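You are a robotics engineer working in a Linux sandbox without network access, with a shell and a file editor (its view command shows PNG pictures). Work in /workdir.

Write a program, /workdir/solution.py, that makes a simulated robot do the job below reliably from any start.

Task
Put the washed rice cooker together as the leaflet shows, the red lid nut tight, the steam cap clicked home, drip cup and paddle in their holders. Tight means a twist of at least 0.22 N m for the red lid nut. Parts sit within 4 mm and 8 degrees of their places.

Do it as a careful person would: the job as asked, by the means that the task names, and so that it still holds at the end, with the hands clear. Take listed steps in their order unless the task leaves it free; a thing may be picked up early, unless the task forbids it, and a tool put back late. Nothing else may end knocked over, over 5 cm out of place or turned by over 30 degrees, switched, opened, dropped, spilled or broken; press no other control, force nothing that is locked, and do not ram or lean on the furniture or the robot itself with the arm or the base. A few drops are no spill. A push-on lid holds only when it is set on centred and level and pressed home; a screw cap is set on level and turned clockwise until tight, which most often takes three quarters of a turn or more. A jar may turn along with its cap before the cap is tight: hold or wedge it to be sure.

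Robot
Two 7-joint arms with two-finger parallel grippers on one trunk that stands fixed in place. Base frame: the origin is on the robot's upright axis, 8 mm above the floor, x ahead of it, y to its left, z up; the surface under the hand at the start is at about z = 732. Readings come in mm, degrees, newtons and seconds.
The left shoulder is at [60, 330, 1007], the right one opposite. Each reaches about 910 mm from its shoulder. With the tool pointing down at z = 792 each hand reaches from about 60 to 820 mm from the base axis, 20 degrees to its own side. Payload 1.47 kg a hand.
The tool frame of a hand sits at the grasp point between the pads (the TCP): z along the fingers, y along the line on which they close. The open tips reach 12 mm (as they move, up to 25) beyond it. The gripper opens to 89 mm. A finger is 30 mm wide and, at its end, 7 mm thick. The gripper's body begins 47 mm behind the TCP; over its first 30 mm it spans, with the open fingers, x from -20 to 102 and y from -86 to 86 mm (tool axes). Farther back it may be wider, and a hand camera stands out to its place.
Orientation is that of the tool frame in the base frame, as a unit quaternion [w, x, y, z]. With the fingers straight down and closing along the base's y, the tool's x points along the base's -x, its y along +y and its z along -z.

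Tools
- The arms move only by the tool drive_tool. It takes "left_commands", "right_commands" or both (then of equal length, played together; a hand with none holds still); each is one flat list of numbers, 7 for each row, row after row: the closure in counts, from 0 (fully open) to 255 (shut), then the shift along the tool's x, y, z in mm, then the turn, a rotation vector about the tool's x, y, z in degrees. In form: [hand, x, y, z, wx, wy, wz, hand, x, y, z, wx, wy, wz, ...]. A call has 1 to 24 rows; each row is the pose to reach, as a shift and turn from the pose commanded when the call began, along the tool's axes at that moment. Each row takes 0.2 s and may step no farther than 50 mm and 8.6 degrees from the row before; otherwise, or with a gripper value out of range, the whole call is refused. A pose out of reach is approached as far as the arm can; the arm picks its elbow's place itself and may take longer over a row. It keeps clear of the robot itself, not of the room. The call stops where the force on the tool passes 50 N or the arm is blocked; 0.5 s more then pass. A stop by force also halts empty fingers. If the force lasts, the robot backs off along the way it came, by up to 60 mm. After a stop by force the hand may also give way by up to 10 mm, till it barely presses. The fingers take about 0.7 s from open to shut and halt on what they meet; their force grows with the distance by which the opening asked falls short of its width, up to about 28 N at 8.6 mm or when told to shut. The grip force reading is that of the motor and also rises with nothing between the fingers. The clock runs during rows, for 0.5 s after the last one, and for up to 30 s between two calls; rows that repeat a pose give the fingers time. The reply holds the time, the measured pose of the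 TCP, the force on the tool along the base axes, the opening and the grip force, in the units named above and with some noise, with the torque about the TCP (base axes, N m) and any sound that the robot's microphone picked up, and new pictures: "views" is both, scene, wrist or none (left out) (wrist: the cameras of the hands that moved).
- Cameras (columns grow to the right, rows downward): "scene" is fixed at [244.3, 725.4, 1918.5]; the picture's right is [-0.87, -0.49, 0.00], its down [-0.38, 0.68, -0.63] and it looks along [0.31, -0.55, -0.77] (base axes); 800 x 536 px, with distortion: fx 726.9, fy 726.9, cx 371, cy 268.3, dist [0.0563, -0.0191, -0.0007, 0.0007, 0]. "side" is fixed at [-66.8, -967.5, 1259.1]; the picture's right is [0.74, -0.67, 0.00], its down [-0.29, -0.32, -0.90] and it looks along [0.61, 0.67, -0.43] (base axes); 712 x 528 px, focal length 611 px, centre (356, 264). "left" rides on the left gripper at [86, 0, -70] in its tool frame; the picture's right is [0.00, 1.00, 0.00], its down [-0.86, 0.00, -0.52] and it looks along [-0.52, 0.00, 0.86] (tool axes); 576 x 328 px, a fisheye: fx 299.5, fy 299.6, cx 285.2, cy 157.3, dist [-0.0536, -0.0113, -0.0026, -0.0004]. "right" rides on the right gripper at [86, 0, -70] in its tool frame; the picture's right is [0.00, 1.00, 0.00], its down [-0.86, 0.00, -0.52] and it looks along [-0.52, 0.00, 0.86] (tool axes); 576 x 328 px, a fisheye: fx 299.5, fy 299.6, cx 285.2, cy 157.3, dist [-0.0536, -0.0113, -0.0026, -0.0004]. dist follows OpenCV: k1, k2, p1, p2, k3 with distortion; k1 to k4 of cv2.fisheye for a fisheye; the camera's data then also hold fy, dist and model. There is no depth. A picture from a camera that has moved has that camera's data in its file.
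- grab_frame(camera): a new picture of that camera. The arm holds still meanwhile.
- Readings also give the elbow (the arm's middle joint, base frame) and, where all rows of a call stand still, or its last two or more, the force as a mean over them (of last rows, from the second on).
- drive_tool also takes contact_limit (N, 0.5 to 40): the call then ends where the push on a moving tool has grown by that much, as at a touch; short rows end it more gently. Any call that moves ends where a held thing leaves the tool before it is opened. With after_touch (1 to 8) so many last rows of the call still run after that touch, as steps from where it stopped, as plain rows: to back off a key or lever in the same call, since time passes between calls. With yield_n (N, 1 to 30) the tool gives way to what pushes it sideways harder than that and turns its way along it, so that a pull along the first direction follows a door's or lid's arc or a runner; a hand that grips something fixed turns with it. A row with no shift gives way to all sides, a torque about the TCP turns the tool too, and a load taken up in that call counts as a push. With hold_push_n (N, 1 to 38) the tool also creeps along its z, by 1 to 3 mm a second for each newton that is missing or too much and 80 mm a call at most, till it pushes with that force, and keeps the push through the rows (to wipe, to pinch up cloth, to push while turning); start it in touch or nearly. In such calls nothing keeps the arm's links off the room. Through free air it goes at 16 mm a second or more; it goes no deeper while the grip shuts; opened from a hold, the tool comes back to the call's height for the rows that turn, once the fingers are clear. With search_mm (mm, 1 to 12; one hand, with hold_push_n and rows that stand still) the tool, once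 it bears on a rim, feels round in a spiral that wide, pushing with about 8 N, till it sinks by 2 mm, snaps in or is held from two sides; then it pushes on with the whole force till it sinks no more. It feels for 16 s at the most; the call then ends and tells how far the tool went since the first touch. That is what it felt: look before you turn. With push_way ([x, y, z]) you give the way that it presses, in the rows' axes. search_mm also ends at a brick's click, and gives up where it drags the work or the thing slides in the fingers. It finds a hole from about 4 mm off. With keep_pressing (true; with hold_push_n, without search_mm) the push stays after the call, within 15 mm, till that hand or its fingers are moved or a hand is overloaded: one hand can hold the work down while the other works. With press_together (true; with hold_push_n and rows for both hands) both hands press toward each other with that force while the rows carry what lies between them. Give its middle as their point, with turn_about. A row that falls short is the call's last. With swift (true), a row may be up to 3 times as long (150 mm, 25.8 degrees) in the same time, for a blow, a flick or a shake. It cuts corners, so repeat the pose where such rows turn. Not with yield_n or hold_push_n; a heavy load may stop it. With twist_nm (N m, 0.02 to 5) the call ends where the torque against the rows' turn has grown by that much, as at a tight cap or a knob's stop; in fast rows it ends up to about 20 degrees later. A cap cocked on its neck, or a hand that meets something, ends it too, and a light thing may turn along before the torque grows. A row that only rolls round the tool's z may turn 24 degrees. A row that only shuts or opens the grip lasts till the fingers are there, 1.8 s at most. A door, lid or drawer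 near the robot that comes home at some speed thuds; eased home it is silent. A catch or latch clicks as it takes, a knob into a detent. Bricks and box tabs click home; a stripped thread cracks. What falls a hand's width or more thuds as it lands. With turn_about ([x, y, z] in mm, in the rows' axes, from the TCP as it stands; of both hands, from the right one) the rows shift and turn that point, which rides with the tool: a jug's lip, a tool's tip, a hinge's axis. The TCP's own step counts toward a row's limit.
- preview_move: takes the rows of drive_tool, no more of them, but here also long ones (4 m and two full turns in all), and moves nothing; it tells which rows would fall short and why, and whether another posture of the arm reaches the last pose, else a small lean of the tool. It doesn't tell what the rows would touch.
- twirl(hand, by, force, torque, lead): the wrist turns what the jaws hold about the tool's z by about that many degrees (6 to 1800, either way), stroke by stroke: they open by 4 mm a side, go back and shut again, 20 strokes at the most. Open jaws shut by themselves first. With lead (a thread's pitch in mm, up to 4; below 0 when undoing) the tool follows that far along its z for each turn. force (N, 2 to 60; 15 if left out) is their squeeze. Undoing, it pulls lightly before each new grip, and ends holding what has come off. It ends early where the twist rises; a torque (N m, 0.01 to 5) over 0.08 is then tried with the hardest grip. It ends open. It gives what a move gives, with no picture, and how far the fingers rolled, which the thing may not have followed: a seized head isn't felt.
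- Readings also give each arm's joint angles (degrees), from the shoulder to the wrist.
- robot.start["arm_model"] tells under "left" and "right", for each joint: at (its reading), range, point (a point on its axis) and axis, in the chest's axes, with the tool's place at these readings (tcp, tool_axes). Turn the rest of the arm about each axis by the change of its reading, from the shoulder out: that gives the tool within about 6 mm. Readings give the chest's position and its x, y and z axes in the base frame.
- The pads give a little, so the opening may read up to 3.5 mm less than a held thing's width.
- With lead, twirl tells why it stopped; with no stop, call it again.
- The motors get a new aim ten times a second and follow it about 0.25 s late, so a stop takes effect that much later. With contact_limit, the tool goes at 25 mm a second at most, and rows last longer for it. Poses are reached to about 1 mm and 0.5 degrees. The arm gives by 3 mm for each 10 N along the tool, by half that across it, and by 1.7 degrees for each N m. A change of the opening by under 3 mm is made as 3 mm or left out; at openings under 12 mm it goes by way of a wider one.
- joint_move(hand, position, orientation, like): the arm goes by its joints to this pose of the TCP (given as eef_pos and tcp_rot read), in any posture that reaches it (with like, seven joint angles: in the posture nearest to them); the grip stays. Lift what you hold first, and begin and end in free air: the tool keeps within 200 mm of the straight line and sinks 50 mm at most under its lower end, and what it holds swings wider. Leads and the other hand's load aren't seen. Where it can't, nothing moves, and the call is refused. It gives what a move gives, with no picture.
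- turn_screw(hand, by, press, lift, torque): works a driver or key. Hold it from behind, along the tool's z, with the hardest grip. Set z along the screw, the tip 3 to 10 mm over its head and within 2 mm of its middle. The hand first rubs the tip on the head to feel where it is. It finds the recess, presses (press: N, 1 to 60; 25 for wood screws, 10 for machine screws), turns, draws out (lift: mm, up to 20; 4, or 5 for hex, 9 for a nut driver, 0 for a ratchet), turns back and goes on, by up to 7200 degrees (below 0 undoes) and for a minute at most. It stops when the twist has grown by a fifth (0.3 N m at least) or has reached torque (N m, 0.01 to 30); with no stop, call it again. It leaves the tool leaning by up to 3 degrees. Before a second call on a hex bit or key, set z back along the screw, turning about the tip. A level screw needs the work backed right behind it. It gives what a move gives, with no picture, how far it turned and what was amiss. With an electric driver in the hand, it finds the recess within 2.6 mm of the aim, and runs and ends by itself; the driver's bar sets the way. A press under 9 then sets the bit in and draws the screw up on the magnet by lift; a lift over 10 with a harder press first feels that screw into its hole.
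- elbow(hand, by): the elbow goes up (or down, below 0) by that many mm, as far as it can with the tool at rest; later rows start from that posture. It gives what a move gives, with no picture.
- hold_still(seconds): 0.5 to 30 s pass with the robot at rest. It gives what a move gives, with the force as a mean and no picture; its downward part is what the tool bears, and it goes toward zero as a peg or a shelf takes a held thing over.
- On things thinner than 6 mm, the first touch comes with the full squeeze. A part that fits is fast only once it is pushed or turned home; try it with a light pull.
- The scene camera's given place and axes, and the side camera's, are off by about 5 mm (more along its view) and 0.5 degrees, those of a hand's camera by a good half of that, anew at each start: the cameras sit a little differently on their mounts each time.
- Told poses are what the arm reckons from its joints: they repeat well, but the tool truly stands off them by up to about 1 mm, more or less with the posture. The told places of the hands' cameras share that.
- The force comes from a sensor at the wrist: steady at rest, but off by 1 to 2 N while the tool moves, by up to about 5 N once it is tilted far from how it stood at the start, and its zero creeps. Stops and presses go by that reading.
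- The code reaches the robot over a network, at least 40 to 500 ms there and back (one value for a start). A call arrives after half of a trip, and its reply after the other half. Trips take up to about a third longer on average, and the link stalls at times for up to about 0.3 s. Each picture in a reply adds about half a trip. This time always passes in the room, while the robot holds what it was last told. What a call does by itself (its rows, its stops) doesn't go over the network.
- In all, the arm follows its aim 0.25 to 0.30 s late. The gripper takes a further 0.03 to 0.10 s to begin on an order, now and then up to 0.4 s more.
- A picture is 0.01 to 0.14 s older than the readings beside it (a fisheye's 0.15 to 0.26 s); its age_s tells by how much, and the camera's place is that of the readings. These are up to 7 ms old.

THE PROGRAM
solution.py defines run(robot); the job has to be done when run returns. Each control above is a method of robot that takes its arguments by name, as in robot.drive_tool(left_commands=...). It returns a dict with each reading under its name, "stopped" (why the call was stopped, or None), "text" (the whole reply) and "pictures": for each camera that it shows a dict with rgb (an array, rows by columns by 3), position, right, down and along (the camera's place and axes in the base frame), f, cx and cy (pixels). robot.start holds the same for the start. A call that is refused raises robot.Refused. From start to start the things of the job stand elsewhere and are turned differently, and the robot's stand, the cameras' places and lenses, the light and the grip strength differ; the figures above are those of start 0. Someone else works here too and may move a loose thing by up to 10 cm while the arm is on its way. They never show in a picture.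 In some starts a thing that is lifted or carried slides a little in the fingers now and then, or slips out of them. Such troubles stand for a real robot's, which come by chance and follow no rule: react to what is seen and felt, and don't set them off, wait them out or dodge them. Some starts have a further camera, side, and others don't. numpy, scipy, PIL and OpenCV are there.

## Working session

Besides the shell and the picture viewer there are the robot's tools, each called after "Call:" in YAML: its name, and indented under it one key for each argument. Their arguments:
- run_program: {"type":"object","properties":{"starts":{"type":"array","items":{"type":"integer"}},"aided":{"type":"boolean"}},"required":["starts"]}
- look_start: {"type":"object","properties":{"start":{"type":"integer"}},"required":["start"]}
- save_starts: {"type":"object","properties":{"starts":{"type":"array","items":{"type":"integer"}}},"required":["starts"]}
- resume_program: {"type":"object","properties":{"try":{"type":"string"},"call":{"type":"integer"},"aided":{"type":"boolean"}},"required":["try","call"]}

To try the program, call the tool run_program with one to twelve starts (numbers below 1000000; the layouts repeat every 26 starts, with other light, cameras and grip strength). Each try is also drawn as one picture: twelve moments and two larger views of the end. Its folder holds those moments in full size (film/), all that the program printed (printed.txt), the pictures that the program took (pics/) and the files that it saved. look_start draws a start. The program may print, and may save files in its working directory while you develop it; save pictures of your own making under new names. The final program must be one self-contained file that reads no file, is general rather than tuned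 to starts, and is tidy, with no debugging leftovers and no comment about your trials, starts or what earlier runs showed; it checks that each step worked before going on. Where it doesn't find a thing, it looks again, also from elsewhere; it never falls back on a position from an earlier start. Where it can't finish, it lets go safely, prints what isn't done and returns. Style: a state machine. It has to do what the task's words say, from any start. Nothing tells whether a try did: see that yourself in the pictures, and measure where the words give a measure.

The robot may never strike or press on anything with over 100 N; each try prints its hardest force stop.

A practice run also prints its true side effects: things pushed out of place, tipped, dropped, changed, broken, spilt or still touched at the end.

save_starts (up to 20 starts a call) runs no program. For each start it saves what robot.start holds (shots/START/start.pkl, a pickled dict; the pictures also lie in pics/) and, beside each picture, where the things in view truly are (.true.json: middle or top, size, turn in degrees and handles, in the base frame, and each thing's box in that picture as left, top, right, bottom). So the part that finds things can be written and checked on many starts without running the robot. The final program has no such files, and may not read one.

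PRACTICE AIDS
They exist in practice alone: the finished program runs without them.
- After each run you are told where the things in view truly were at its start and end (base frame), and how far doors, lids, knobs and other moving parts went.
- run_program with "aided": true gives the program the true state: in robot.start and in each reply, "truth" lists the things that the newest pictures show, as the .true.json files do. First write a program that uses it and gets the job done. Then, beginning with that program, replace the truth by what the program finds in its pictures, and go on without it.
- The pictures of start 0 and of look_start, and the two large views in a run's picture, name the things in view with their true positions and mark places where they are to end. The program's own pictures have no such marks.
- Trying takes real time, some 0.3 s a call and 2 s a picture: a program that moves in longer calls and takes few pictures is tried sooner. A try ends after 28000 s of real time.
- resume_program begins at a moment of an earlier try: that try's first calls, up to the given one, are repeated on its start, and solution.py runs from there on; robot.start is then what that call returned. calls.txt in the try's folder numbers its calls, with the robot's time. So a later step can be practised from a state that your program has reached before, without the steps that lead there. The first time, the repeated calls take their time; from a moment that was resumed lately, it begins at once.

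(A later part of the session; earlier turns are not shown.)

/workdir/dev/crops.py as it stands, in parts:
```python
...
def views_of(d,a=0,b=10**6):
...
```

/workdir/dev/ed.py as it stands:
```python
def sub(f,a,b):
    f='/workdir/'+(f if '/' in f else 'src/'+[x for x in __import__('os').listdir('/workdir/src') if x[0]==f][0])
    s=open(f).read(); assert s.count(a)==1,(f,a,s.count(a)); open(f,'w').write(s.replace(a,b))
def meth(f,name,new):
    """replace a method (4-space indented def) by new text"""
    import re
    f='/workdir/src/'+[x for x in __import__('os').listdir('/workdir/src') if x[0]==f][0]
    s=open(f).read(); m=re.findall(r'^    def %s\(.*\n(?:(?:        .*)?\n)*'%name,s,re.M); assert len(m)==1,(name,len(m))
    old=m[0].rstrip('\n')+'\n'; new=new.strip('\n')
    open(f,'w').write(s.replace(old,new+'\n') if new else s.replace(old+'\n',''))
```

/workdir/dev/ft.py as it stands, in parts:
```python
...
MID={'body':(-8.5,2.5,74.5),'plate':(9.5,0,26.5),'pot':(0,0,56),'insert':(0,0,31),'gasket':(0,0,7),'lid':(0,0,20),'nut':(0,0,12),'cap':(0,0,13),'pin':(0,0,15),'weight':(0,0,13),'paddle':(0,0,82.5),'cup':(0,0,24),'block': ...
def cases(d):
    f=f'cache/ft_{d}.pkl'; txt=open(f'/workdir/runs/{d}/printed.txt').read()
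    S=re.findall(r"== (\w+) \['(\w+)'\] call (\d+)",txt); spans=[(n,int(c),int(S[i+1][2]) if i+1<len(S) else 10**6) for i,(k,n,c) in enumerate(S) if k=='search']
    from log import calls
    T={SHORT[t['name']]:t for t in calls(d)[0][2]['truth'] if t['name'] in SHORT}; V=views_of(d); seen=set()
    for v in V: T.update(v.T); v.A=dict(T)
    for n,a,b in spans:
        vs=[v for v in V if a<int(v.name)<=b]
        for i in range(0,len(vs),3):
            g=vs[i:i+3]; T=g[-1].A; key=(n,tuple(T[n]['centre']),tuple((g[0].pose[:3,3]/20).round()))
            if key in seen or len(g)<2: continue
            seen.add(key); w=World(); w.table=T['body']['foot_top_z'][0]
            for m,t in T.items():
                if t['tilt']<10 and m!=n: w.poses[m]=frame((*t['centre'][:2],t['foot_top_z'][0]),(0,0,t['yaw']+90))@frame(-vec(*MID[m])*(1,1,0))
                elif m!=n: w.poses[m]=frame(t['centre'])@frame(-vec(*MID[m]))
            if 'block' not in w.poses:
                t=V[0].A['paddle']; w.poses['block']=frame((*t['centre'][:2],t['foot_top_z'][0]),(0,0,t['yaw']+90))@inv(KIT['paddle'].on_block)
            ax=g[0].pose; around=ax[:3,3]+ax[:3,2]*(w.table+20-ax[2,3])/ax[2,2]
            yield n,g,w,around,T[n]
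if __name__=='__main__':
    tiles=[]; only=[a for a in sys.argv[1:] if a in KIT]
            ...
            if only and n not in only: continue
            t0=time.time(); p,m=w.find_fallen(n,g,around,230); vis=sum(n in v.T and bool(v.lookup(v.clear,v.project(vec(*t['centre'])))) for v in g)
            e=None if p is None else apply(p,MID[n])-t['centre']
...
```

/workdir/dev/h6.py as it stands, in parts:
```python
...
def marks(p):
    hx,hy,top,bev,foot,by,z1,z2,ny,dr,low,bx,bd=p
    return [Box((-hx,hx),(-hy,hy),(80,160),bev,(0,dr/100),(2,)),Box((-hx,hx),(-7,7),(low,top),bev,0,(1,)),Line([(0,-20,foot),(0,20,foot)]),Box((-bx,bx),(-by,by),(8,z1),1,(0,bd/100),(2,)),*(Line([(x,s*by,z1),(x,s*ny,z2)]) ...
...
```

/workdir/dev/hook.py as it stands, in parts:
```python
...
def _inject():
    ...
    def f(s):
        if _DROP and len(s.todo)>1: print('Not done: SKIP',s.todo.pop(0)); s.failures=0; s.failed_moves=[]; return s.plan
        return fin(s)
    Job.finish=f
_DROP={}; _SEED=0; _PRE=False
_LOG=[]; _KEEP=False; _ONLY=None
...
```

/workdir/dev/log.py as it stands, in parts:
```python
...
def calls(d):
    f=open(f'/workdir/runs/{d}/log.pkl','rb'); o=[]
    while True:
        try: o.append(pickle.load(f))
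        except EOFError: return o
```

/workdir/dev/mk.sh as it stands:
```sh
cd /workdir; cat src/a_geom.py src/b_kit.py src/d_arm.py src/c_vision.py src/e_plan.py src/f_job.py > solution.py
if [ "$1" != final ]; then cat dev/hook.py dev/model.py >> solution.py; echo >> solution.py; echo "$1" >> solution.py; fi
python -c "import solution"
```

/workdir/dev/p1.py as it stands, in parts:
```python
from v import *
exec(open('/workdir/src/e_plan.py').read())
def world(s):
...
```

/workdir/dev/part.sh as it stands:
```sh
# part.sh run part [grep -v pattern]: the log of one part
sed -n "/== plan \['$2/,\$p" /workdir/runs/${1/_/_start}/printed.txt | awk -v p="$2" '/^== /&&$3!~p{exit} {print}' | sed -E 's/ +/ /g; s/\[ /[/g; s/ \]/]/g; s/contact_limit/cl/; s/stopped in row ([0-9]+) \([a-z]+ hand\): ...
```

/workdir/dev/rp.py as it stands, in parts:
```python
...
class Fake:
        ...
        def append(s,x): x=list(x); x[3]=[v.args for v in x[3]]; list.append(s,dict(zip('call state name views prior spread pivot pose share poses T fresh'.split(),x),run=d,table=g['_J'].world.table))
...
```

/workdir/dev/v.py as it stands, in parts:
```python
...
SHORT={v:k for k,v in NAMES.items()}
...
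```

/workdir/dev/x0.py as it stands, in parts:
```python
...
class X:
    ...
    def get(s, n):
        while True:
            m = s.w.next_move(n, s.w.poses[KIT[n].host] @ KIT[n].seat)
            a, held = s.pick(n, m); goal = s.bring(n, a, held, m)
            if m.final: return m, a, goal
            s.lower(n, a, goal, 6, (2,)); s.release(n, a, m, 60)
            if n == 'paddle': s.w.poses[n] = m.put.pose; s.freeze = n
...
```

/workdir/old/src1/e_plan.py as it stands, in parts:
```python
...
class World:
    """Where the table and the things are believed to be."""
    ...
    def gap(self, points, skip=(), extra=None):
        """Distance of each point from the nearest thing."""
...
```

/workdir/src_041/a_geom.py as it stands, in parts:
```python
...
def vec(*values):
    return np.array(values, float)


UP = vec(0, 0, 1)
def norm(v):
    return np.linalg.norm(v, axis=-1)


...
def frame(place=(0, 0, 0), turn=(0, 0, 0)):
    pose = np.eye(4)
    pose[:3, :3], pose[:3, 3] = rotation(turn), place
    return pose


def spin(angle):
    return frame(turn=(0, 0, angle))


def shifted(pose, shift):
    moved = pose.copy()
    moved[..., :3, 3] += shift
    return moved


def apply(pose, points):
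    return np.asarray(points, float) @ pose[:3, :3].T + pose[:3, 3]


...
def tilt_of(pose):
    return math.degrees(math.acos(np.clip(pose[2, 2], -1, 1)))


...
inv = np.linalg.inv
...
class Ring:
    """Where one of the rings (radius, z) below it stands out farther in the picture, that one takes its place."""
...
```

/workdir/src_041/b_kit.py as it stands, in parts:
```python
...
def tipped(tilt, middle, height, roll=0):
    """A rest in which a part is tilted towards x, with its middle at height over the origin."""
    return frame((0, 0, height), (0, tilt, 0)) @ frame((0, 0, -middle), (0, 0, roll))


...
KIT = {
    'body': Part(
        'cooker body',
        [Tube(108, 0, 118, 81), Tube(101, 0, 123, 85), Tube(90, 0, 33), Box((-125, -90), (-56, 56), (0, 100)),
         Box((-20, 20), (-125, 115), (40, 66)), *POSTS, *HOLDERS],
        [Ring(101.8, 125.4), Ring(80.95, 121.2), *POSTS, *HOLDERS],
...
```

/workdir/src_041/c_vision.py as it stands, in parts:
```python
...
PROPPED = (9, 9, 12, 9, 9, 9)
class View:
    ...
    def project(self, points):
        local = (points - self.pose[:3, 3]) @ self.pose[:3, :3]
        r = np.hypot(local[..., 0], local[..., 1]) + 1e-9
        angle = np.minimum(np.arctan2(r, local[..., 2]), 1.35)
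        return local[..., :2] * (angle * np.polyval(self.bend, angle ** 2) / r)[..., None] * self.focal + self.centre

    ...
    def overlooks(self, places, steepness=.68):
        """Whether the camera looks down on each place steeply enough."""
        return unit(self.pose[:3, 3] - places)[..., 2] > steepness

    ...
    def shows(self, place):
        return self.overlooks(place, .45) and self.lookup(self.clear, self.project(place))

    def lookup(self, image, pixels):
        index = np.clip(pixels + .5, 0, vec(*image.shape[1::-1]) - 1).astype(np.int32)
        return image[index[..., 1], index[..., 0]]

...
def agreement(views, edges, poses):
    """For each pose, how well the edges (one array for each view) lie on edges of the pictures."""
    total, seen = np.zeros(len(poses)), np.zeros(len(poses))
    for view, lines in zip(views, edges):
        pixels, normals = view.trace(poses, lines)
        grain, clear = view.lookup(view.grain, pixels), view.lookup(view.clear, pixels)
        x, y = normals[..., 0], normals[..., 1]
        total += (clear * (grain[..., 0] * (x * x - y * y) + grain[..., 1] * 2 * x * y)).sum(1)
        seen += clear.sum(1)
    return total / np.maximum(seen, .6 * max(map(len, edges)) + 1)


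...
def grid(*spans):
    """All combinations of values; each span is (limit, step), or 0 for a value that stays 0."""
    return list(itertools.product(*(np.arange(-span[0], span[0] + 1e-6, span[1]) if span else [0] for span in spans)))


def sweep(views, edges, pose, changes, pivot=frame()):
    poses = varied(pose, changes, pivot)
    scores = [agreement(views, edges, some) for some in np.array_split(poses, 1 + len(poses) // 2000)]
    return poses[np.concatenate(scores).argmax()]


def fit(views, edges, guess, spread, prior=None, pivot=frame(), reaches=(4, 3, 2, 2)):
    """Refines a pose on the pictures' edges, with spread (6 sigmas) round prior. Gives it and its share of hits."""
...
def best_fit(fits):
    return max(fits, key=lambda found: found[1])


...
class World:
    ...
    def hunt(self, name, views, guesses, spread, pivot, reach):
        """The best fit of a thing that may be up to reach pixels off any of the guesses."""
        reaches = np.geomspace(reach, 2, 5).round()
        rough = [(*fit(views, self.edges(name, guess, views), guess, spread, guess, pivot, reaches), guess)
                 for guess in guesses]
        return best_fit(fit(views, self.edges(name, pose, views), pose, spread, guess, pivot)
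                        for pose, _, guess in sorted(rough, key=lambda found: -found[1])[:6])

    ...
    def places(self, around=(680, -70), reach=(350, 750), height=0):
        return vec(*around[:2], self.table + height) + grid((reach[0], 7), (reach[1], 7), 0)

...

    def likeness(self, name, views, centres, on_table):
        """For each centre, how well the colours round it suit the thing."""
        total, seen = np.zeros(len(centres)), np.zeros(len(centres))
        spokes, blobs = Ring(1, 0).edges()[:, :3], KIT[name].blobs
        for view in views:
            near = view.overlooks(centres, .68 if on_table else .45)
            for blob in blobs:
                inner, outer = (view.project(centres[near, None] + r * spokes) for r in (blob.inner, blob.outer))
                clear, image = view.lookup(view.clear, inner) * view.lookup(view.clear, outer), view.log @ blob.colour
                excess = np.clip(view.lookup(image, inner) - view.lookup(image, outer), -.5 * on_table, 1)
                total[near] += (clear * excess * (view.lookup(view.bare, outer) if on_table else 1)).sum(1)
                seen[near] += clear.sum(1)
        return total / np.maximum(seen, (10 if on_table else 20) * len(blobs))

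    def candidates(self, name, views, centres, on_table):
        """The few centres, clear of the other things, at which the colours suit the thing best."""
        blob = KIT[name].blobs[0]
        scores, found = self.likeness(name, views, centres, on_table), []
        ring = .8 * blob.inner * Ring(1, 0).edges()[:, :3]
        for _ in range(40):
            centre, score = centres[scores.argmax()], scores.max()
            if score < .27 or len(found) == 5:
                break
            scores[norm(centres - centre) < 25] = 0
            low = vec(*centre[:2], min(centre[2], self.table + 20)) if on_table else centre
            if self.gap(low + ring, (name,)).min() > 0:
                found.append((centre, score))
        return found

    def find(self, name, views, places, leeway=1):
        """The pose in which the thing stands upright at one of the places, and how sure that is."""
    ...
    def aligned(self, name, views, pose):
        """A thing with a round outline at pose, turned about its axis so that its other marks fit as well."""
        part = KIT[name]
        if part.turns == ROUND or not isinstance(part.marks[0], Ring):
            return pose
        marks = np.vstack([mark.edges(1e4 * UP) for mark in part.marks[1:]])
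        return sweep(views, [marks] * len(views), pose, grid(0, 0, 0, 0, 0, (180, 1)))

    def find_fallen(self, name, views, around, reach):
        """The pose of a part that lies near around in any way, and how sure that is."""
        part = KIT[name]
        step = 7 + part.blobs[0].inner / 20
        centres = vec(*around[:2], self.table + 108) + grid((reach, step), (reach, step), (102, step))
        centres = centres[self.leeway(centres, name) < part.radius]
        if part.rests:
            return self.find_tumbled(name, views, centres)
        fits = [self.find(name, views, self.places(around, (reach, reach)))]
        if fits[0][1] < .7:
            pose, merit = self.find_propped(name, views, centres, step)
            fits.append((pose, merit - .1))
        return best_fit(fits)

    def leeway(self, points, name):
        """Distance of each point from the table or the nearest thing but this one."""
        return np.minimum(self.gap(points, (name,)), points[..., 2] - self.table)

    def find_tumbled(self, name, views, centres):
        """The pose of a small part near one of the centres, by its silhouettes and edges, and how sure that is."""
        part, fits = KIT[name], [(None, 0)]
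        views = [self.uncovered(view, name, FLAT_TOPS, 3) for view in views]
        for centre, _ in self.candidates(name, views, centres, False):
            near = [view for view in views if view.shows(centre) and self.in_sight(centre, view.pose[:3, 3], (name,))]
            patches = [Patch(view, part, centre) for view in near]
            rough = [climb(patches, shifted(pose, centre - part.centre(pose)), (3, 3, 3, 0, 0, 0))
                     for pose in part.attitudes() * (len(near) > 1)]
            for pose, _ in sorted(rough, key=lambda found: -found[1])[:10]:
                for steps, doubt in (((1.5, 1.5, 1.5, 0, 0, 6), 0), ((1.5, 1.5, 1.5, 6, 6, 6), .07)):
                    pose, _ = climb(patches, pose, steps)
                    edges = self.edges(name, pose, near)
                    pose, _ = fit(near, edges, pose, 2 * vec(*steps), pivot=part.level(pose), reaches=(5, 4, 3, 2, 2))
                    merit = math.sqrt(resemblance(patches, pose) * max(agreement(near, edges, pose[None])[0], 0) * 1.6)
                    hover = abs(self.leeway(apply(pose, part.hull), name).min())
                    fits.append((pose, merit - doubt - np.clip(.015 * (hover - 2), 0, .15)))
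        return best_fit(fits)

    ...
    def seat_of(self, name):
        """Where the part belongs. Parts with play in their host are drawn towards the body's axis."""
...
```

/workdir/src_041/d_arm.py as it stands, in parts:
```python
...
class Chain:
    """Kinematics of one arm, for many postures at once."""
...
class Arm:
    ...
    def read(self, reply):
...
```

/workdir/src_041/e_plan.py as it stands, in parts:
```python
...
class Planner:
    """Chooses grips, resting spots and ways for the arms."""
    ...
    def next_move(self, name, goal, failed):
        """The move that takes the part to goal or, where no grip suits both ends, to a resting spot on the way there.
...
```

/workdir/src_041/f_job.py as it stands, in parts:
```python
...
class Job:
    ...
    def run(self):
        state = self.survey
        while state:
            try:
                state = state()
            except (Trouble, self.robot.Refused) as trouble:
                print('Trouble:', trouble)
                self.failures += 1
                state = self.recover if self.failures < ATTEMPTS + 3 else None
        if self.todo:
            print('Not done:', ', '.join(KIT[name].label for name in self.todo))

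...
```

```bash
cd /workdir/dev; cat > e_.py <<'E'
from ed import *
meth('c','likeness','''
    def likeness(self, name, views, centres, on_table, spokes):
        """For each centre, how well the colours along the spokes round it suit the thing."""
        total, seen, blobs = np.zeros(len(centres)), np.zeros(len(centres)), KIT[name].blobs
        for view in views:
            near = view.overlooks(centres, .68 if on_table else .45)
            for blob in blobs:
                inner, outer = (view.project(centres[near, None] + r * spokes) for r in (blob.inner, blob.outer))
                clear, image = view.lookup(view.clear, inner) * view.lookup(view.clear, outer), view.log @ blob.colour
                excess = np.clip(view.lookup(image, inner) - view.lookup(image, outer), -.5 * on_table, 1)
                total[near] += (clear * excess * (view.lookup(view.bare, outer) if on_table else 1)).sum(1)
                seen[near] += clear.sum(1)
        return total / np.maximum(seen, (10 if on_table else 20) * len(blobs))
''')
meth('c','candidates','''
    def candidates(self, name, views, centres, on_table, lean=frame()):
        """The few centres, clear of the other things, at which the colours best suit the thing at this lean."""
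        spokes, found = apply(lean, Ring(1, 0).edges()[:, :3]), []
        scores = self.likeness(name, views, centres, on_table, spokes)
        for _ in range(40):
            if scores.max(initial=0) < .27 or len(found) == 5:
                break
            centre, score = centres[scores.argmax()], scores.max()
            scores[norm(centres - centre) < 25] = 0
            low = vec(*centre[:2], min(centre[2], self.table + 20)) if on_table else centre
            if self.gap(low + .8 * KIT[name].blobs[0].inner * spokes, (name,)).min() > 0:
                found.append((centre, score))
        return found
''')
meth('c','find_fallen','''
    def find_fallen(self, name, views, around, reach):
        """The pose of a part that lies near around in any way, and how sure that is."""
        part = KIT[name]
        step = 7 + part.blobs[0].inner / 20
        centres = vec(*around[:2], self.table + 108) + grid((reach, step), (reach, step), (102, step))
        centres = centres[self.leeway(centres, name) < part.radius]
        if part.rests:
            return self.find_tumbled(name, views, centres)
        fits = [self.find(name, views, self.places(around, (reach, reach)))]
        for leans in ([frame()], [spin(turn) @ tipped(48, 0, 0) for turn in range(0, 360, 30)]):
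            if best_fit(fits)[1] < .7:
                pose, merit = self.find_propped(name, views, centres, step, leans)
                fits.append((pose, merit - .1))
                centres = centres[self.gap(centres, (name,)) < part.radius / 2]
        return best_fit(fits)
''')
sub('c','''    def find_tumbled(self''','''    def unsettled(self, name, pose):
        """How far a part at pose would float above what is under it, or sink into it."""
        return abs(self.leeway(apply(pose, KIT[name].hull), name).min())

    def find_tumbled(self''')
sub('c','''                    hover = abs(self.leeway(apply(pose, part.hull), name).min())
                    fits.append((pose, merit - doubt - np.clip(.015 * (hover - 2), 0, .15)))
''','''                    fits.append((pose, merit - doubt - np.clip(.015 * (self.unsettled(name, pose) - 2), 0, .15)))
''')
meth('c','find_propped','''
    def find_propped(self, name, views, centres, step, leans):
        """The pose of a large round part that lies on or against others at about one of the leans, and its merit."""
        part, fits = KIT[name], [(None, 0)]
        middle, span = frame(part.middle * UP), (1.6 * step, .4 * step)
        attitudes = [spin(turn) @ tipped(tilt, part.middle, 0) for tilt in (-35, -10, 22) for turn in range(0, 360, 24)]
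        rough = [(shifted(lean, centre), score) for lean in leans
                 for centre, score in self.candidates(name, views, centres, False, lean)]
        for about, score in sorted(rough, key=lambda found: -found[1])[:3]:
            near, guesses = [view for view in views if view.overlooks(about[:3, 3], .45)], []
            edges = [part.marks[0].edges()] * len(near)
            for pose in about @ attitudes:
                pose = sweep(near, edges, pose, grid(span, span, span, 0, 0, 0))
                guesses.append(fit(near, edges, pose, PROPPED, pivot=middle, reaches=(8, 5, 3, 2)))
            guesses.sort(key=lambda found: -found[1])
            pose, share = self.hunt(name, near, [self.aligned(name, near, pose) for pose, _ in guesses[:8]],
                                    PROPPED, middle, 4)
            if self.unsettled(name, pose) < 9:
                fits.append((pose, share * min(1, math.sqrt(2 * score))))
        return best_fit(fits)
''')
E
python e_.py; cat > ft2.py <<'E'
"""python ft2.py run:first_call_of_search:part ..."""
from ft import *
from log import calls
exec(open('/workdir/src/e_plan.py').read())
def case(a):
    d,c,n=a.split(':'); d=d.replace('_','_start'); c=int(c); f=f'cache/ft2_{a}.pkl'
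    C=[x for x in calls(d) if not isinstance(x[2],str)]; T={}
    g=views_of(d,c,c+22)[:3]
    for k,kw,r in C[:int(g[-1].name)+1]:
        if r.get('pictures'): T.update({SHORT[t['name']]:t for t in r.get('truth',[]) if t['name'] in SHORT})
    w=World(); w.table=T['body']['foot_top_z'][0]
    for m,t in T.items():
        if t['tilt']<10 and m!=n: w.poses[m]=frame((*t['centre'][:2],t['foot_top_z'][0]),(0,0,t['yaw']+90))@frame(-vec(*MID[m])*(1,1,0))
        elif m!=n: w.poses[m]=frame(t['centre'])@frame(-vec(*MID[m]))
    w.poses.setdefault('block',w.poses['paddle']@inv(KIT['paddle'].on_block))
    ax=g[0].pose; around=ax[:3,3]+ax[:3,2]*(w.table+20-ax[2,3])/ax[2,2]
    return n,g,w,around,T[n],C[0][2]
if __name__=='__main__':
  for a in sys.argv[1:]:
    n,g,w,around,t,st=case(a); t0=time.time()
    p,m=w.find_fallen(n,g,around,230)
    print(a,'m%.2f'%m,p is not None and ('e%.0f'%norm(apply(p,MID[n])-t['centre']),'t%d/%d'%(tilt_of(p),t['tilt']),'hov%.0f'%w.unsettled(n,p)),'%.0fs'%(time.time()-t0),end=' ')
    if m>.5:
        P=Planner(w,{k:Chain(st,k) for k in('left','right')}); w.poses[n]=p; P.area=np.float32([(450,-650),(880,-650),(880,400),(450,400)])
        try: mv=P.next_move(n,w.seat_of(n),[]); print(mv.side,mv.kind,round(mv.cost,1),end='')
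        except Trouble as e: print(e,end='')
    print(flush=True)
E
(timeout 560 python ft2.py 042_74:246:gasket 042_78:73:insert 042_78:553:gasket 042_83:138:gasket 042_83:204:plate 042_74:868:lid  > /tmp/f1.txt 2>&1 &); grep -h "== search" ../runs/039_start61/printed.txt ../runs/039_start66/printed.txt ../runs/042_start83/printed.txt| cut -c1-36 | tr '\n' ' '; timeout 560 python ft2.py 030_40:44:pot 031_29:69:pot 032_49:46:pot  > /tmp/f2.txt 2>&1; sleep 100; cat /tmp/f[12].txt | cut -c1-140
```

```text
== search ['pot'] call 65 t 108 cpu  == search ['pot'] call 147 t 282 cpu == search ['pot'] call 169 t 327 cpu == search ['pin'] call 470 t 798 cpu == search ['paddle'] call 592 t 1022 == search ['paddle'] call 708 t 1273 == search ['paddle'] call 785 t 1419 == search ['cup'] call 875 t 1597 cp == search ['pot'] call 197 t 297 cpu == search ['cup'] call 698 t 1144 cp == search ['insert'] call 76 t 141 c == search ['gasket'] call 135 t 247  == search ['plate'] call 200 t 350 c == search ['lid'] call 258 t 445 cpu 042_74:246:gasket m0.79 ('e2', 't47/48', 'hov5') 14s right seat 1.0
042_78:73:insert m0.32 ('e91', 't35/119', 'hov1') 12s 
042_78:553:gasket m0.75 ('e1', 't7/8', 'hov0') 5s right seat 0.7
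042_83:138:gasket m0.31 ('e6', 't4/6', 'hov0') 13s 
042_83:204:plate m0.72 ('e2', 't2/3', 'hov3') 6s right seat 1.2
042_74:868:lid m0.85 ('e1', 't22/23', 'hov2') 8s right seat 2.0
030_40:44:pot m0.75 ('e1', 't19/20', 'hov4') 7s right seat 7.6
031_29:69:pot m0.56 ('e6', 't25/28', 'hov4') 14s right seat 8.4
032_49:46:pot m0.77 ('e1', 't34/35', 'hov2') 7s right seat 8.7
```

```bash
cd /workdir/dev; (timeout 560 python ft2.py 042_83:135:gasket 031_29:72:pot 031_29:94:pot 031_40:77:pot 042_78:179:insert > /tmp/f1.txt 2>&1 &); timeout 560 python ft2.py 039_61:65:pot 039_61:147:pot 039_61:169:pot 039_66:197:pot 042_74:1029:lid 042_71:425:plate > /tmp/f2.txt 2>&1; sleep 10; cat /tmp/f[12].txt | cut -c1-140
```

```text
042_83:135:gasket m0.31 ('e6', 't4/6', 'hov0') 13s 
031_29:72:pot m0.77 ('e1', 't28/28', 'hov3') 7s right seat 7.8
031_29:94:pot m0.78 ('e2', 't22/23', 'hov4') 7s right seat 8.1
031_40:77:pot m0.73 ('e1', 't26/27', 'hov4') 7s left seat 8.7
042_78:179:insert m0.32 ('e473', 't0/119', 'hov2') 12s 
039_61:65:pot m0.00 False 14s 
039_61:147:pot m0.83 ('e1', 't33/33', 'hov4') 7s right seat 8.2
039_61:169:pot m0.81 ('e1', 't33/33', 'hov4') 7s right seat 8.2
039_66:197:pot m0.75 ('e2', 't21/21', 'hov5') 7s right seat 6.9
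042_74:1029:lid m0.85 ('e1', 't23/23', 'hov1') 8s right seat 2.0
042_71:425:plate m0.49 ('e37', 't23/156', 'hov1') 15s 
```

```bash
cd /workdir/dev; cat > t_.py <<'E'
from ft2 import *
u=World.unsettled; hu=World.hunt
def hunt(s,n,*a):
    p,m=hu(s,n,*a); print('  hunt sh%.2f'%m,(apply(p,MID[n])-t['centre']).round(),'tilt %d'%tilt_of(p),'lee %.0f'%s.leeway(apply(p,KIT[n].hull),n).min(),'nv',len(a[0])); return p,m
World.hunt=hunt
ca=World.candidates
def cand(s,n,v,c,o,lean=frame()):
    r=ca(s,n,v,c,o,lean)
    if tilt_of(lean)<1: print('  cand',[((x-t['centre']).round().tolist(),round(float(y),2)) for x,y in r])
    return r
World.candidates=cand
for a in sys.argv[1:]:
    n,g,w,around,t,st=case(a); print(a,[v.name for v in g],around.round(),t['centre']); print(w.find_fallen(n,g,around,230)[1])
E
python t_.py 042_83:135:gasket 039_61:65:pot | cut -c1-220; bash part.sh 042_83 gasket | sed -n 10,16p
```

```text
042_83:135:gasket ['139', '143', '148'] [ 684. -173.  770.] [681.0, -171.0, 889.0]
  cand []
  cand [([24.0, -112.0, 63.0], 0.42), ([35.0, -166.0, 31.0], 0.42), ([13.0, 8.0, 41.0], 0.42), ([-30.0, -36.0, 31.0], 0.39), ([-30.0, 8.0, -2.0], 0.39)]
  hunt sh0.32 [  12. -111.   78.] tilt 34 lee 45 nv 3
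  hunt sh0.30 [  53. -164.    9.] tilt 14 lee 13 nv 3
  hunt sh0.45 [-1.  1.  5.] tilt 4 lee 0 nv 3
  hunt sh0.56 [ 228. -223.  -96.] tilt 59 lee -32 nv 3
  hunt sh0.31 [104. -56.  42.] tilt 57 lee -7 nv 3
  hunt sh0.35 [  63. -107.   41.] tilt 43 lee 13 nv 3
0.30648172168315757
039_61:65:pot ['71', '75', '78'] [655.   3. 768.] [666.0, -7.0, 901.0]
  cand []
  cand [([3.0, -8.0, 1.0], 0.84), ([-29.0, 13.0, 23.0], 0.8), ([24.0, 2.0, -9.0], 0.75), ([13.0, 13.0, -30.0], 0.68), ([13.0, 13.0, 12.0], 0.64)]
  hunt sh0.35 [  8.   2. -25.] tilt 25 lee -13 nv 3
  hunt sh0.32 [-12.  12. -21.] tilt 30 lee -10 nv 3
  hunt sh0.34 [  7.  -2. -37.] tilt 19 lee -13 nv 3
  hunt sh0.32 [  9.   6. -41.] tilt 16 lee -13 nv 3
  hunt sh0.32 [  7.   3. -49.] tilt 11 lee -13 nv 3
  hunt sh0.35 [ 15.  11. -41.] tilt 44 lee -16 nv 3
0
== search ['gasket'] call 135 t 247
 track follow body 0.60 d [0 -0.3 -1.2] [0 0. -0.2] err [-0.4 -1. -1.3] yaw -0.1 tilt 0.0/0 | prior err [-0.4 -0.8 -0.2] yaw 0.1 tilt 0.0/0
 track sight gasket 0.32 d [0.1 -1.1 -1.] [0 0 -0.] err [2.9 6.4 -10.4] yaw -0.0 tilt 0.0/6 | prior err [2.8 7.5 -9.4] yaw -0.0 tilt 0.0/6
 find gasket 0.11 err [176.1 51.4 -132.] yaw -0.0 tilt 0.0/6
 find gasket 0.73 err [-0.4 -0.1 -1.6] yaw -0.0 tilt 5.8/6 propped
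== plan ['gasket'] call 148 t 267
 move right seat w 19 lean 15 cost 0.8 [21. 20. 0 104. 1. 44. -26.] [21. 24. 0 101. 3. 41. -10.]
```

```bash
cd /workdir/dev; cat > e_.py <<'E'
from ed import *
sub('c','''        for about, score in sorted(rough, key=lambda found: -found[1])[:3]:
''','''        over_seat = part.centre(self.seat_of(name)) + step * UP
        hunch = [(frame(over_seat), .4)] * all(view.shows(over_seat) for view in views)
        for about, score in sorted(rough, key=lambda found: -found[1])[:3] + hunch * (len(views) > 1):
''')
sub('c','''        hunch = [(frame(over_seat), .4)] * all(view.shows(over_seat) for view in views)
        for about, score in sorted(rough, key=lambda found: -found[1])[:3] + hunch * (len(views) > 1):
''','''        hunch = [(frame(over_seat), .4)] if sum(bool(view.shows(over_seat)) for view in views) > 1 else []
        for about, score in sorted(rough, key=lambda found: -found[1])[:3] + hunch:
''')
E
python e_.py; sed -i 's/if tilt_of(lean)<1: print/if 0: print/; s/print(w.find_fallen(n,g,around,230)\[1\])/P=KIT[n]; step=7+P.blobs[0].inner\/20; print(w.find_propped(n,g,np.zeros((0,3)),step,[frame()])[1])/' t_.py; grep -h "== search \['\(gasket\|plate\|lid\|insert\)" ../runs/041_start{72,80,73}/printed.txt ../runs/042_start71/printed.txt | cut -c1-32 | tr '\n' ' '; python t_.py 042_83:135:gasket 042_74:246:gasket 041_72:102:gasket 042_83:200:plate 042_71:425:plate 042_83:258:lid 042_78:73:insert 041_73:66:insert 032_49:46:pot| cut -c1-120 | grep -v "^0[34]._"
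```

```text
== search ['gasket'] call 102 t  == search ['gasket'] call 113 t  == search ['insert'] call 66 t 1 == search ['insert'] call 82 t 1 == search ['gasket'] call 229 t  == search ['insert'] call 282 t  == search ['plate'] call 432 t 9 == search ['plate'] call 455 t 9 == search ['plate'] call 477 t 1 == search ['plate'] call 505 t 1 == search ['plate'] call 531 t 1 == search ['plate'] call 557 t 1 == search ['plate'] call 583 t 1 == search ['lid'] call 624 t 132   hunt sh0.83 [-0. -0. -2.] tilt 5 lee 0 nv 3
0.7468319449603258
  hunt sh0.58 [ 10. 134.  33.] tilt 0 lee -1 nv 3
0.5180224147874513
  hunt sh0.51 [144. 204. 124.] tilt 6 lee -2 nv 2
0.4560986338211492
  hunt sh0.41 [-77.  80. -24.] tilt 9 lee -7 nv 3
0.3630322128176129
  hunt sh0.52 [-92. 355. 131.] tilt 0 lee -2 nv 3
0.46869547126633143
0
  hunt sh0.40 [28. 30. -8.] tilt 29 lee -13 nv 3
0
0
  hunt sh0.39 [  8.  -0. -36.] tilt 22 lee -13 nv 3
0
```

```bash
cd /workdir; sed -i "s/if _DROP and len(s.todo)>1:/if _DROP and _SKIP and len(s.todo)>1:/; s/^_DROP={}; _SEED=0/_SKIP=False; _DROP={}; _SEED=0/" dev/hook.py; bash dev/mk.sh "_SEED=5; _ONLY=ORDER[:5]; _DROP=dict(gasket='slip',plate='slip',lid='slip')"
```

```text
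(no output)
```

Call:
run_program:
  starts: [74,84,85,86,87]
  aided: true

```text
start 74: the program ran to its end; ended at 1019 s after 450 calls; force stops 1, the hardest at 146 N; side effects: none; picture: runs/043_start74/film.png
truly, at the start (base frame, mm): rice cooker body middle [664.0, -145.0, 823.0], turned -94.0 degrees; inner pot middle [865.0, 158.0, 804.0], turned -104.0 degrees; steaming insert middle [657.0, 91.0, 779.0], turned -98.0 degrees; grey sealing gasket middle [573.0, -397.0, 755.0], turned -95.0 degrees; steel pressure plate middle [842.0, -428.0, 775.0], turned -94.0 degrees; cream lid shell middle [571.0, -631.0, 768.0], turned -118.0 degrees; pressure weight middle [667.0, 220.0, 761.0], turned -69.0 degrees; red float pin middle [626.0, 384.0, 768.0], turned -111.0 degrees; drip cup middle [795.0, -585.0, 772.0], turned -99.0 degrees; rice paddle middle [686.0, 334.0, 836.0], turned -111.0 degrees; red lid nut middle [533.0, 208.0, 760.0], turned -87.0 degrees; black steam cap middle [615.0, 340.0, 771.0], turned -111.0 degrees
truly, at the end (base frame, mm): rice cooker body middle [666.0, -146.0, 823.0], turned -94.0 degrees; inner pot middle [676.0, -151.0, 839.0], turned -128.0 degrees; steaming insert middle [675.0, -151.0, 818.0], turned -154.0 degrees; grey sealing gasket middle [675.0, -150.0, 878.0], turned 19.0 degrees; steel pressure plate middle [684.0, -150.0, 906.0], turned -94.0 degrees; cream lid shell middle [906.0, -356.0, 763.0], turned 148.0 degrees; pressure weight middle [667.0, 220.0, 761.0], turned -69.0 degrees; red float pin middle [626.0, 384.0, 768.0], turned -111.0 degrees; drip cup middle [795.0, -585.0, 772.0], turned -99.0 degrees; rice paddle middle [686.0, 334.0, 836.0], turned -111.0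 degrees; red lid nut middle [533.0, 208.0, 760.0], turned -87.0 degrees; black steam cap middle [615.0, 340.0, 771.0], turned -111.0 degrees; draining block middle [655.0, 346.0, 769.0], turned -111.0 degrees

start 84: the program ran to its end; ended at 415 s after 250 calls; force stops 0; side effects: rc gasket was dropped, not set down; rc shell was dropped, not set down; rc plate was dropped, not set down; picture: runs/043_start84/film.png
truly, at the start (base frame, mm): rice cooker body middle [644.0, -76.0, 816.0], turned -88.0 degrees; inner pot middle [896.0, 100.0, 797.0], turned -71.0 degrees; steaming insert middle [556.0, 166.0, 772.0], turned -90.0 degrees; grey sealing gasket middle [601.0, -341.0, 748.0], turned -94.0 degrees; steel pressure plate middle [833.0, -326.0, 768.0], turned -88.0 degrees; cream lid shell middle [595.0, -563.0, 761.0], turned -73.0 degrees; pressure weight middle [655.0, 305.0, 754.0], turned -81.0 degrees; red float pin middle [599.0, 424.0, 761.0], turned -67.0 degrees; drip cup middle [825.0, -501.0, 765.0], turned -74.0 degrees; rice paddle middle [676.0, 429.0, 829.0], turned -67.0 degrees; red lid nut middle [457.0, 278.0, 753.0], turned -93.0 degrees; black steam cap middle [621.0, 384.0, 764.0], turned -67.0 degrees; draining block middle [645.0, 416.0, 762.0], turned -67.0 degrees
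truly, at the end (base frame, mm): rice cooker body middle [644.0, -76.0, 816.0], turned -88.0 degrees; inner pot middle [653.0, -79.0, 832.0], turned -88.0 degrees; steaming insert middle [653.0, -79.0, 811.0], turned -102.0 degrees; grey sealing gasket middle [653.0, -78.0, 871.0], turned -123.0 degrees; steel pressure plate middle [662.0, -78.0, 899.0], turned -89.0 degrees; cream lid shell middle [653.0, -79.0, 901.0], turned -88.0 degrees; pressure weight middle [655.0, 305.0, 754.0], turned -81.0 degrees; red float pin middle [599.0, 424.0, 761.0], turned -67.0 degrees; drip cup middle [825.0, -501.0, 765.0], turned -74.0 degrees; rice paddle middle [676.0, 429.0, 829.0], turned -67.0 degrees; red lid nut middle [457.0, 278.0, 753.0], turned -93.0 degrees; black steam cap middle [621.0, 384.0, 764.0], turned -67.0 degrees; draining block middle [645.0, 416.0, 762.0], turned -67.0 degrees

start 85: the program ran to its end; ended at 708 s after 276 calls; force stops 0; side effects: none; picture: runs/043_start85/film.png
truly, at the start (base frame, mm): rice cooker body middle [645.0, -172.0, 817.0], turned -94.0 degrees; inner pot middle [867.0, 114.0, 798.0], turned -84.0 degrees; steaming insert middle [650.0, 65.0, 773.0], turned -97.0 degrees; grey sealing gasket middle [569.0, -431.0, 749.0], turned -99.0 degrees; steel pressure plate middle [794.0, -452.0, 769.0], turned -100.0 degrees; cream lid shell middle [540.0, -635.0, 762.0], turned -97.0 degrees; pressure weight middle [687.0, 187.0, 755.0], turned -84.0 degrees; red float pin middle [603.0, 322.0, 762.0], turned -79.0 degrees; drip cup middle [678.0, -625.0, 766.0], turned -74.0 degrees; rice paddle middle [680.0, 312.0, 830.0], turned -79.0 degrees; red lid nut middle [521.0, 90.0, 754.0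], turned -131.0 degrees; black steam cap middle [617.0, 279.0, 765.0], turned -79.0 degrees; draining block middle [647.0, 306.0, 763.0], turned -79.0 degrees
truly, at the end (base frame, mm): rice cooker body middle [645.0, -172.0, 817.0], turned -94.0 degrees; inner pot middle [654.0, -174.0, 833.0], turned -95.0 degrees; steaming insert middle [655.0, -175.0, 812.0], turned -116.0 degrees; grey sealing gasket middle [639.0, -296.0, 827.0], turned -45.0 degrees; steel pressure plate middle [794.0, -452.0, 769.0], turned -100.0 degrees; cream lid shell middle [540.0, -635.0, 762.0], turned -97.0 degrees; pressure weight middle [687.0, 187.0, 755.0], turned -84.0 degrees; red float pin middle [603.0, 322.0, 762.0], turned -79.0 degrees; drip cup middle [678.0, -625.0, 766.0], turned -74.0 degrees; rice paddle middle [680.0, 312.0, 830.0], turned -79.0 degrees; red lid nut middle [521.0, 90.0, 754.0], turned -131.0 degrees; black steam cap middle [617.0, 279.0, 765.0], turned -79.0 degrees; draining block middle [647.0, 306.0, 763.0], turned -79.0 degrees

start 86: the program ran to its end; ended at 736 s after 311 calls; force stops 0; side effects: none; picture: runs/043_start86/film.png
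truly, at the start (base frame, mm): rice cooker body middle [674.0, -181.0, 813.0], turned -99.0 degrees; inner pot middle [882.0, 106.0, 795.0], turned -86.0 degrees; steaming insert middle [633.0, 65.0, 770.0], turned -108.0 degrees; grey sealing gasket middle [579.0, -421.0, 746.0], turned -104.0 degrees; steel pressure plate middle [787.0, -467.0, 765.0], turned -95.0 degrees; cream lid shell middle [601.0, -660.0, 759.0], turned -81.0 degrees; pressure weight middle [749.0, 206.0, 752.0], turned -98.0 degrees; red float pin middle [567.0, 340.0, 759.0], turned -99.0 degrees; drip cup middle [772.0, -629.0, 763.0], turned -70.0 degrees; rice paddle middle [636.0, 303.0, 826.0], turned -99.0 degrees; red lid nut middle [628.0, 194.0, 751.0], turned -70.0 degrees; black steam cap middle [565.0, 294.0, 762.0], turned -99.0 degrees
truly, at the end (base frame, mm): rice cooker body middle [674.0, -181.0, 813.0], turned -99.0 degrees; inner pot middle [684.0, -183.0, 830.0], turned -98.0 degrees; steaming insert middle [682.0, -184.0, 809.0], turned -116.0 degrees; grey sealing gasket middle [683.0, -184.0, 869.0], turned 49.0 degrees; steel pressure plate middle [758.0, -312.0, 823.0], turned -119.0 degrees; cream lid shell middle [601.0, -660.0, 759.0], turned -81.0 degrees; pressure weight middle [749.0, 206.0, 752.0], turned -98.0 degrees; red float pin middle [567.0, 340.0, 759.0], turned -99.0 degrees; drip cup middle [772.0, -629.0, 763.0], turned -70.0 degrees; rice paddle middle [636.0, 303.0, 826.0], turned -99.0 degrees; red lid nut middle [628.0, 194.0, 751.0], turned -70.0 degrees; black steam cap middle [565.0, 294.0, 762.0], turned -99.0 degrees; draining block middle [603.0, 309.0, 760.0], turned -99.0 degrees

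start 87: the program ran to its end; ended at 495 s after 361 calls; force stops 0; side effects: none; picture: runs/043_start87/film.png
truly, at the start (base frame, mm): rice cooker body middle [655.0, 2.0, 822.0], turned -81.0 degrees; inner pot middle [830.0, 288.0, 804.0], turned -85.0 degrees; steaming insert middle [613.0, 243.0, 779.0], turned -93.0 degrees; grey sealing gasket middle [618.0, -267.0, 755.0], turned -88.0 degrees; steel pressure plate middle [822.0, -257.0, 774.0], turned -85.0 degrees; cream lid shell middle [652.0, -493.0, 768.0], turned -56.0 degrees; pressure weight middle [467.0, 221.0, 761.0], turned -104.0 degrees; red float pin middle [549.0, 529.0, 768.0], turned -87.0 degrees; drip cup middle [870.0, -419.0, 772.0], turned -99.0 degrees; rice paddle middle [624.0, 508.0, 835.0], turned -87.0 degrees; red lid nut middle [450.0, 307.0, 759.0], turned -95.0 degrees; black steam cap middle [557.0, 484.0, 770.0], turned -87.0 degrees
truly, at the end (base frame, mm): rice cooker body middle [655.0, 2.0, 822.0], turned -81.0 degrees; inner pot middle [664.0, 0.0, 839.0], turned -80.0 degrees; steaming insert middle [664.0, 1.0, 818.0], turned -112.0 degrees; grey sealing gasket middle [663.0, -1.0, 880.0], turned -32.0 degrees; steel pressure plate middle [671.0, 1.0, 908.0], turned -80.0 degrees; cream lid shell middle [661.0, -2.0, 910.0], turned -79.0 degrees; pressure weight middle [467.0, 221.0, 761.0], turned -104.0 degrees; red float pin middle [549.0, 529.0, 768.0], turned -87.0 degrees; drip cup middle [870.0, -419.0, 772.0], turned -99.0 degrees; rice paddle middle [624.0, 508.0, 835.0], turned -87.0 degrees; red lid nut middle [450.0, 307.0, 759.0], turned -95.0 degrees; black steam cap middle [557.0, 484.0, 770.0], turned -87.0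 degrees; draining block middle [590.0, 506.0, 769.0], turned -87.0 degrees
```

```bash
cd /workdir; python dev/rep.py 043 | sed 's/Trouble: //g; s/ nut [0-9.]*\/.*//' | cut -c1-1200; grep -h INJECT runs/043*/printed.txt | tr -d '\n'
```

```text
043_start74 |pot l40 |insert r15 |gasket r0 <<the sealing gasket slipped out of the fingers>> RECOVER SEARCH r15 (alig gasket 0.24 e5.4) (alig gasket 0.58 e9.2) <<the sealing gasket slipped out of the fingers>> RECOVER SEARCH r0 (appr gasket 0.53 e9.5) <<the fingers did not close on the sealing gasket>> RECOVER SEARCH r15 |insert |plate r30 <<the pressure plate slipped out of the fingers>> RECOVER SEARCH r15 |lid r-15 <<the lid shell slipped out of the fingers>> RECOVER SEARCH <<Not found: lid shell>> <<Not done: lid shell>> END ['lid'] t1019 lid 342.8/173
043_start84 |pot l50 |insert r8 |gasket r0 <<the sealing gasket slipped out of the fingers>> RECOVER SEARCH r0 |insert |plate r30 <<the pressure plate slipped out of the fingers>> RECOVER SEARCH r15 |lid r-15 <<the lid shell slipped out of the fingers>> RECOVER SEARCH r-15 | END [] t414
043_start85 |pot l40 |insert r15 |gasket r0 <<the sealing gasket slipped out of the fingers>> RECOVER SEARCH <<no grip found for the sealing gasket>> RECOVER SEARCH <<no grip found for the sealing gasket>> RECOVER SEARCH <<no grip found for the sealing gasket>> RECOVER SEARCH <<no grip found for the sealing gasket>> RECOVER SEARCH <<no grip found for the sealing gasket>> RECOVER SEARCH <<no grip found for the sealing gasket>> RECOVER SEARCH <<no grip found for the sealing gasket>> RECOVER <<Not done: sealing gasket, pressure plate, lid shell>> END ['gasket'] t707 gasket 129.8/75 plate 332.4/0 lid 493.9/0
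043_start86 |pot l40 |insert r8 |gasket r0 <<the sealing gasket slipped out of the fingers>> RECOVER SEARCH r15 |insert r8 RECENTRE |plate r15 <<the pressure plate slipped out of the fingers>> RECOVER SEARCH <<Not found: pressure plate>> <<Not done: pressure plate, lid shell>> END ['plate'] t736 plate 160.0/73 lid 502.0/0
043_start87 |pot l30 |insert l15 |gasket r0 <<the sealing gasket slipped out of the fingers>> RECOVER SEARCH |insert |plate r30 <<the pressure plate slipped out of the fingers>> RECOVER SEARCH r15 (alig gasket 0.00 e3.6) (alig gasket 0.00 e3.4) lower:43 (chec plate 0.54 e3.2) |lid r-15 <<the lid shell slipped out of the fingers>> RECOVER SEARCH r-15 (alig plate 0.40 e3.2) (alig plate 0.50 e3.3) lower:59 (alig plate 0.50 e3.3) lower:28 | END [] t495 plate 3.9/2 lid 4.5/2
   INJECT at 0.28   INJECT at 0.93   INJECT at 0.83   INJECT at 0.19   INJECT at 0.28   INJECT at 0.23   INJECT at 0.45   INJECT at 0.25   INJECT at 0.70   INJECT at 0.97   INJECT at 0.15   INJECT at 0.16
```

```bash
cd /workdir; bash dev/part.sh 043_74 gasket NOTHING 200 | awk '/== search/{n++} n==1' | cut -c1-215 | head -48
```

```text
== search ['gasket'] call 104 t 186
 .105 r J [0 1 -1 116 0 41 0] [619.7 -335. 1009.2] F [-0.1 0.6 -0.2] T-0.03 w 32.8 
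 .106 r [0 0. 0 0 0 0 0.] [619.8 -335. 1009.3] F [-0.3 0.3 -0.3] T-0.01 w 88.3 
 .109 r J [-30 -9 -4 134 64 62 -114] [517. -431.9 1009.9] F [-0.2 0.4 -0.3] T-0.04 w 88.3 
 .110 r J [-29 -5 -4 136 68 60 -120] [517.1 -432.1 969.2] F [0.3 0.4 -0.3] T-0.02 w 88.3 
 .113 r J [-29 -13 -4 130 60 65 -106] [517.1 -431.9 1060.2] F [0.1 0.3 -0.6] T-0.04 w 88.3 
 .114 r J [32 -13 1 130 -61 66 106] [518.7 -236. 1060.1] F [0 -0.2 -0.7] T0.02 w 88.3 
 .115 r J [30 -6 2 136 -68 59 120] [518.6 -235.6 969.4] F [-0.2 1.1 -0.4] T-0.03 w 88.3 
 track follow body 0.90 d [0.1 0 0.2] [0 0 0.] err [0.2 -0.3 0.6] yaw 0.1 tilt 0.0/0 | prior err [0.1 -0.3 0.5] yaw 0.1 tilt 0.0/0
 track sight gasket 0.48 d [-0.4 -1.1 0.5] [0 0 -0.] err [50.4 177.8 88.6] yaw 0.0 tilt 0.0/29 | prior err [50.9 178.9 88.1] yaw 0.0 tilt 0.0/29
 find gasket 0.32 err [11.9 4.7 -36.2] yaw -0.0 tilt 0.0/29
 find gasket 0.84 err [0.1 1. 0.7] yaw -0.0 tilt 28.8/29 propped
== plan ['gasket'] call 117 t 204
 move right seat w 19 lean 15 cost 1.3 [-8. 33. 0 99. 17. 41. 104.] [23. 24. 0 101. 1. 41. -3.]
== approach ['gasket'] call 117 t 204
 .118 r J [-8 26 0 97 15 49 107] [674.2 -382.1 889.5] F [-0.4 0.4 -0.2] T-0.02 w 88.3 
 track approach gasket 0.99 d [1. -0.4 0.2] [0 0 0.2] err [1. 0.6 0.9] yaw 0.0 tilt 28.8/29 | prior err [0.1 1. 0.7] yaw 0.0 tilt 28.8/29
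== grasp ['gasket'] call 120 t 217
 .121 r [160. 0 0. 0 0. 0 0.] [673.8 -382. 889.3] F [-0.3 0.4 -0.3] T-0.02 w 33.3 
 .122 r [160. 2.6 -1.1 37.6 0 0 -0.2] [679.2 -378.1 851.5] F [0 0.1 0.] T0.00 w 33.3 
 .123 r [160. 7.5 0 30.7 0 0 -0.] {'cl': 4} [680.2 -378.8 821.] F [-0.1 0.4 0.] T-0.01 w 33.3 
 .124 r [160. 0.2 -0.4 0.9 -0.2 0 -0.2] [681. -379.5 820.] F [0 0.6 -0.4] T-0.01 w 33.3 
 .125 r [255. 0 0 0. 0 0 0.] [681.2 -380.2 820.] F [-0.4 -0.8 0.] T0.08 w 19.2 
 .126 r [255. -11.8 -0.1 -48.6 0 0 0.] [678.2 -382.6 866.6] F [-1.7 -5.8 -4.7] T0.49 w 18.4 
== carry ['gasket'] call 126 t 227
 .127 r [255. -33.1 -5.7 -135.9 0.3 0.5 -0.7] [678.9 -378.4 1009.7] F [-0.3 0.5 -0.8] T-0.02 w 17.9 
 .128 r [255. -119.4 84. 38. 0.9 2.8 -73.9] [677.5 -228.1 995.4] F [-0.1 0.3 -0.9] T-0.01 w 17.9 
 .129 r [255. -141. -64.7 21.2 -0.2 3.4 -75.5] [636.7 -77.2 984.8] F [-0.4 0.6 -0.7] T-0.03 w 17.9 
 .130 r [255. -10.3 -0.3 38.7 0 0 -0.] {'cl': 8} [637.2 -76.9 944.5] F [0 0.4 -0.7] T-0.01 w 17.9 
== align ['gasket'] call 130 t 241
 track see_held gasket 0.24 d [-1.1 -0.4 1.6] [-0.3 2. 0.6] err [5.4 0.8 4.7] yaw -0.0 tilt 2.1/7 | prior err [6.6 1. 6.4] yaw 0.0 tilt 0.1/7
 hunt gasket 0.64 err [-1.3 0 -9.3] yaw -0.0 tilt 9.2/7
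 track sight body 0.88 d [-0.3 -0.1 -0.3] [0 0. -0.] err [-0.2 -0.3 0.1] yaw 0.1 tilt 0.0/0 | prior err [0.1 -0.3 0.5] yaw 0.1 tilt 0.0/0
 track sight pot 0.71 d [0.2 1.3 0.1] [0 0 0.] err [-0.6 0.2 0.8] yaw -0.2 tilt 0.0/0 | prior err [-0.9 -1. 0.8] yaw -0.2 tilt 0.0/0
 .133 r [255. 1.5 -3.4 11.1 -7.7 4.8 -2.1] [639.4 -72.6 934.4] F [-0.4 0.3 -0.9] T-0.03 w 17.9 
 track see_held gasket 0.58 d [-0.1 -0.1 -0.1] [0.1 -0.1 0.2] err [-0.7 -1.3 -9.2] yaw -0.0 tilt 0.3/3 | prior err [-0.4 -1.2 -9.] yaw -0.0 tilt 0.2/3
 hunt gasket 0.94 err [-0.4 -0.8 -0.] yaw -0.0 tilt 2.9/3
 track sight body 0.83 d [-0.1 -0.1 -0.1] [0 0 0.] err [-0.3 -0.4 -0.] yaw 0.1 tilt 0.0/0 | prior err [-0.2 -0.3 0.1] yaw 0.1 tilt 0.0/0
 track sight pot 0.86 d [0 -0.1 -0.1] [0 0 0.] err [-0.7 0 0.6] yaw -0.1 tilt 0.0/0 | prior err [-0.7 0.1 0.7] yaw -0.2 tilt 0.0/0
== lower ['gasket'] call 135 t 246
 .136 r [255. -6.2 -0.5 14.9 2.9 0.6 0.9] [639.8 -75. 918.3] F [-0.3 0 -0.7] T0.00 w 17.9 
 .137 r [255. 0.3 -0.6 0.1 0 0 0.] [639.6 -74.5 918.8] F [0 0.6 -0.9] T-0.03 w 17.9 
 .138 r [255. -2.9 -0.8 7.9 0 0 0.] {'cl': 3} [639.9 -73.9 910.3] F [0.3 0.8 -0.7] T-0.04 w 17.9 
 .139 r [255. -0.3 -0.1 0.9 0 0 0.] {'cl': 3} [639.9 -74. 908.9] F [-0.4 0.5 -0.9] T-0.03 w 17.9 
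 .140 r [255. -5. -1.4 13.6 0 0 0.] {'cl': 3} [630.2 -45.8 946.5] F [-9.6 28.5 23.] T-1.01 w 49.6 TOUCH6
 .141 r [255. -4.1 29.6 -4.6 -4.6 -6.7 2.1] [638.1 -72.2 905.7] F [-2.2 2.2 3.1] T-0.05 w 0.0 stopped in row 1 (right hand): the force on the tool passed its limit 
== align ['gasket'] call 141 t 254
Trouble: the sealing gasket slipped out of the fingers
```

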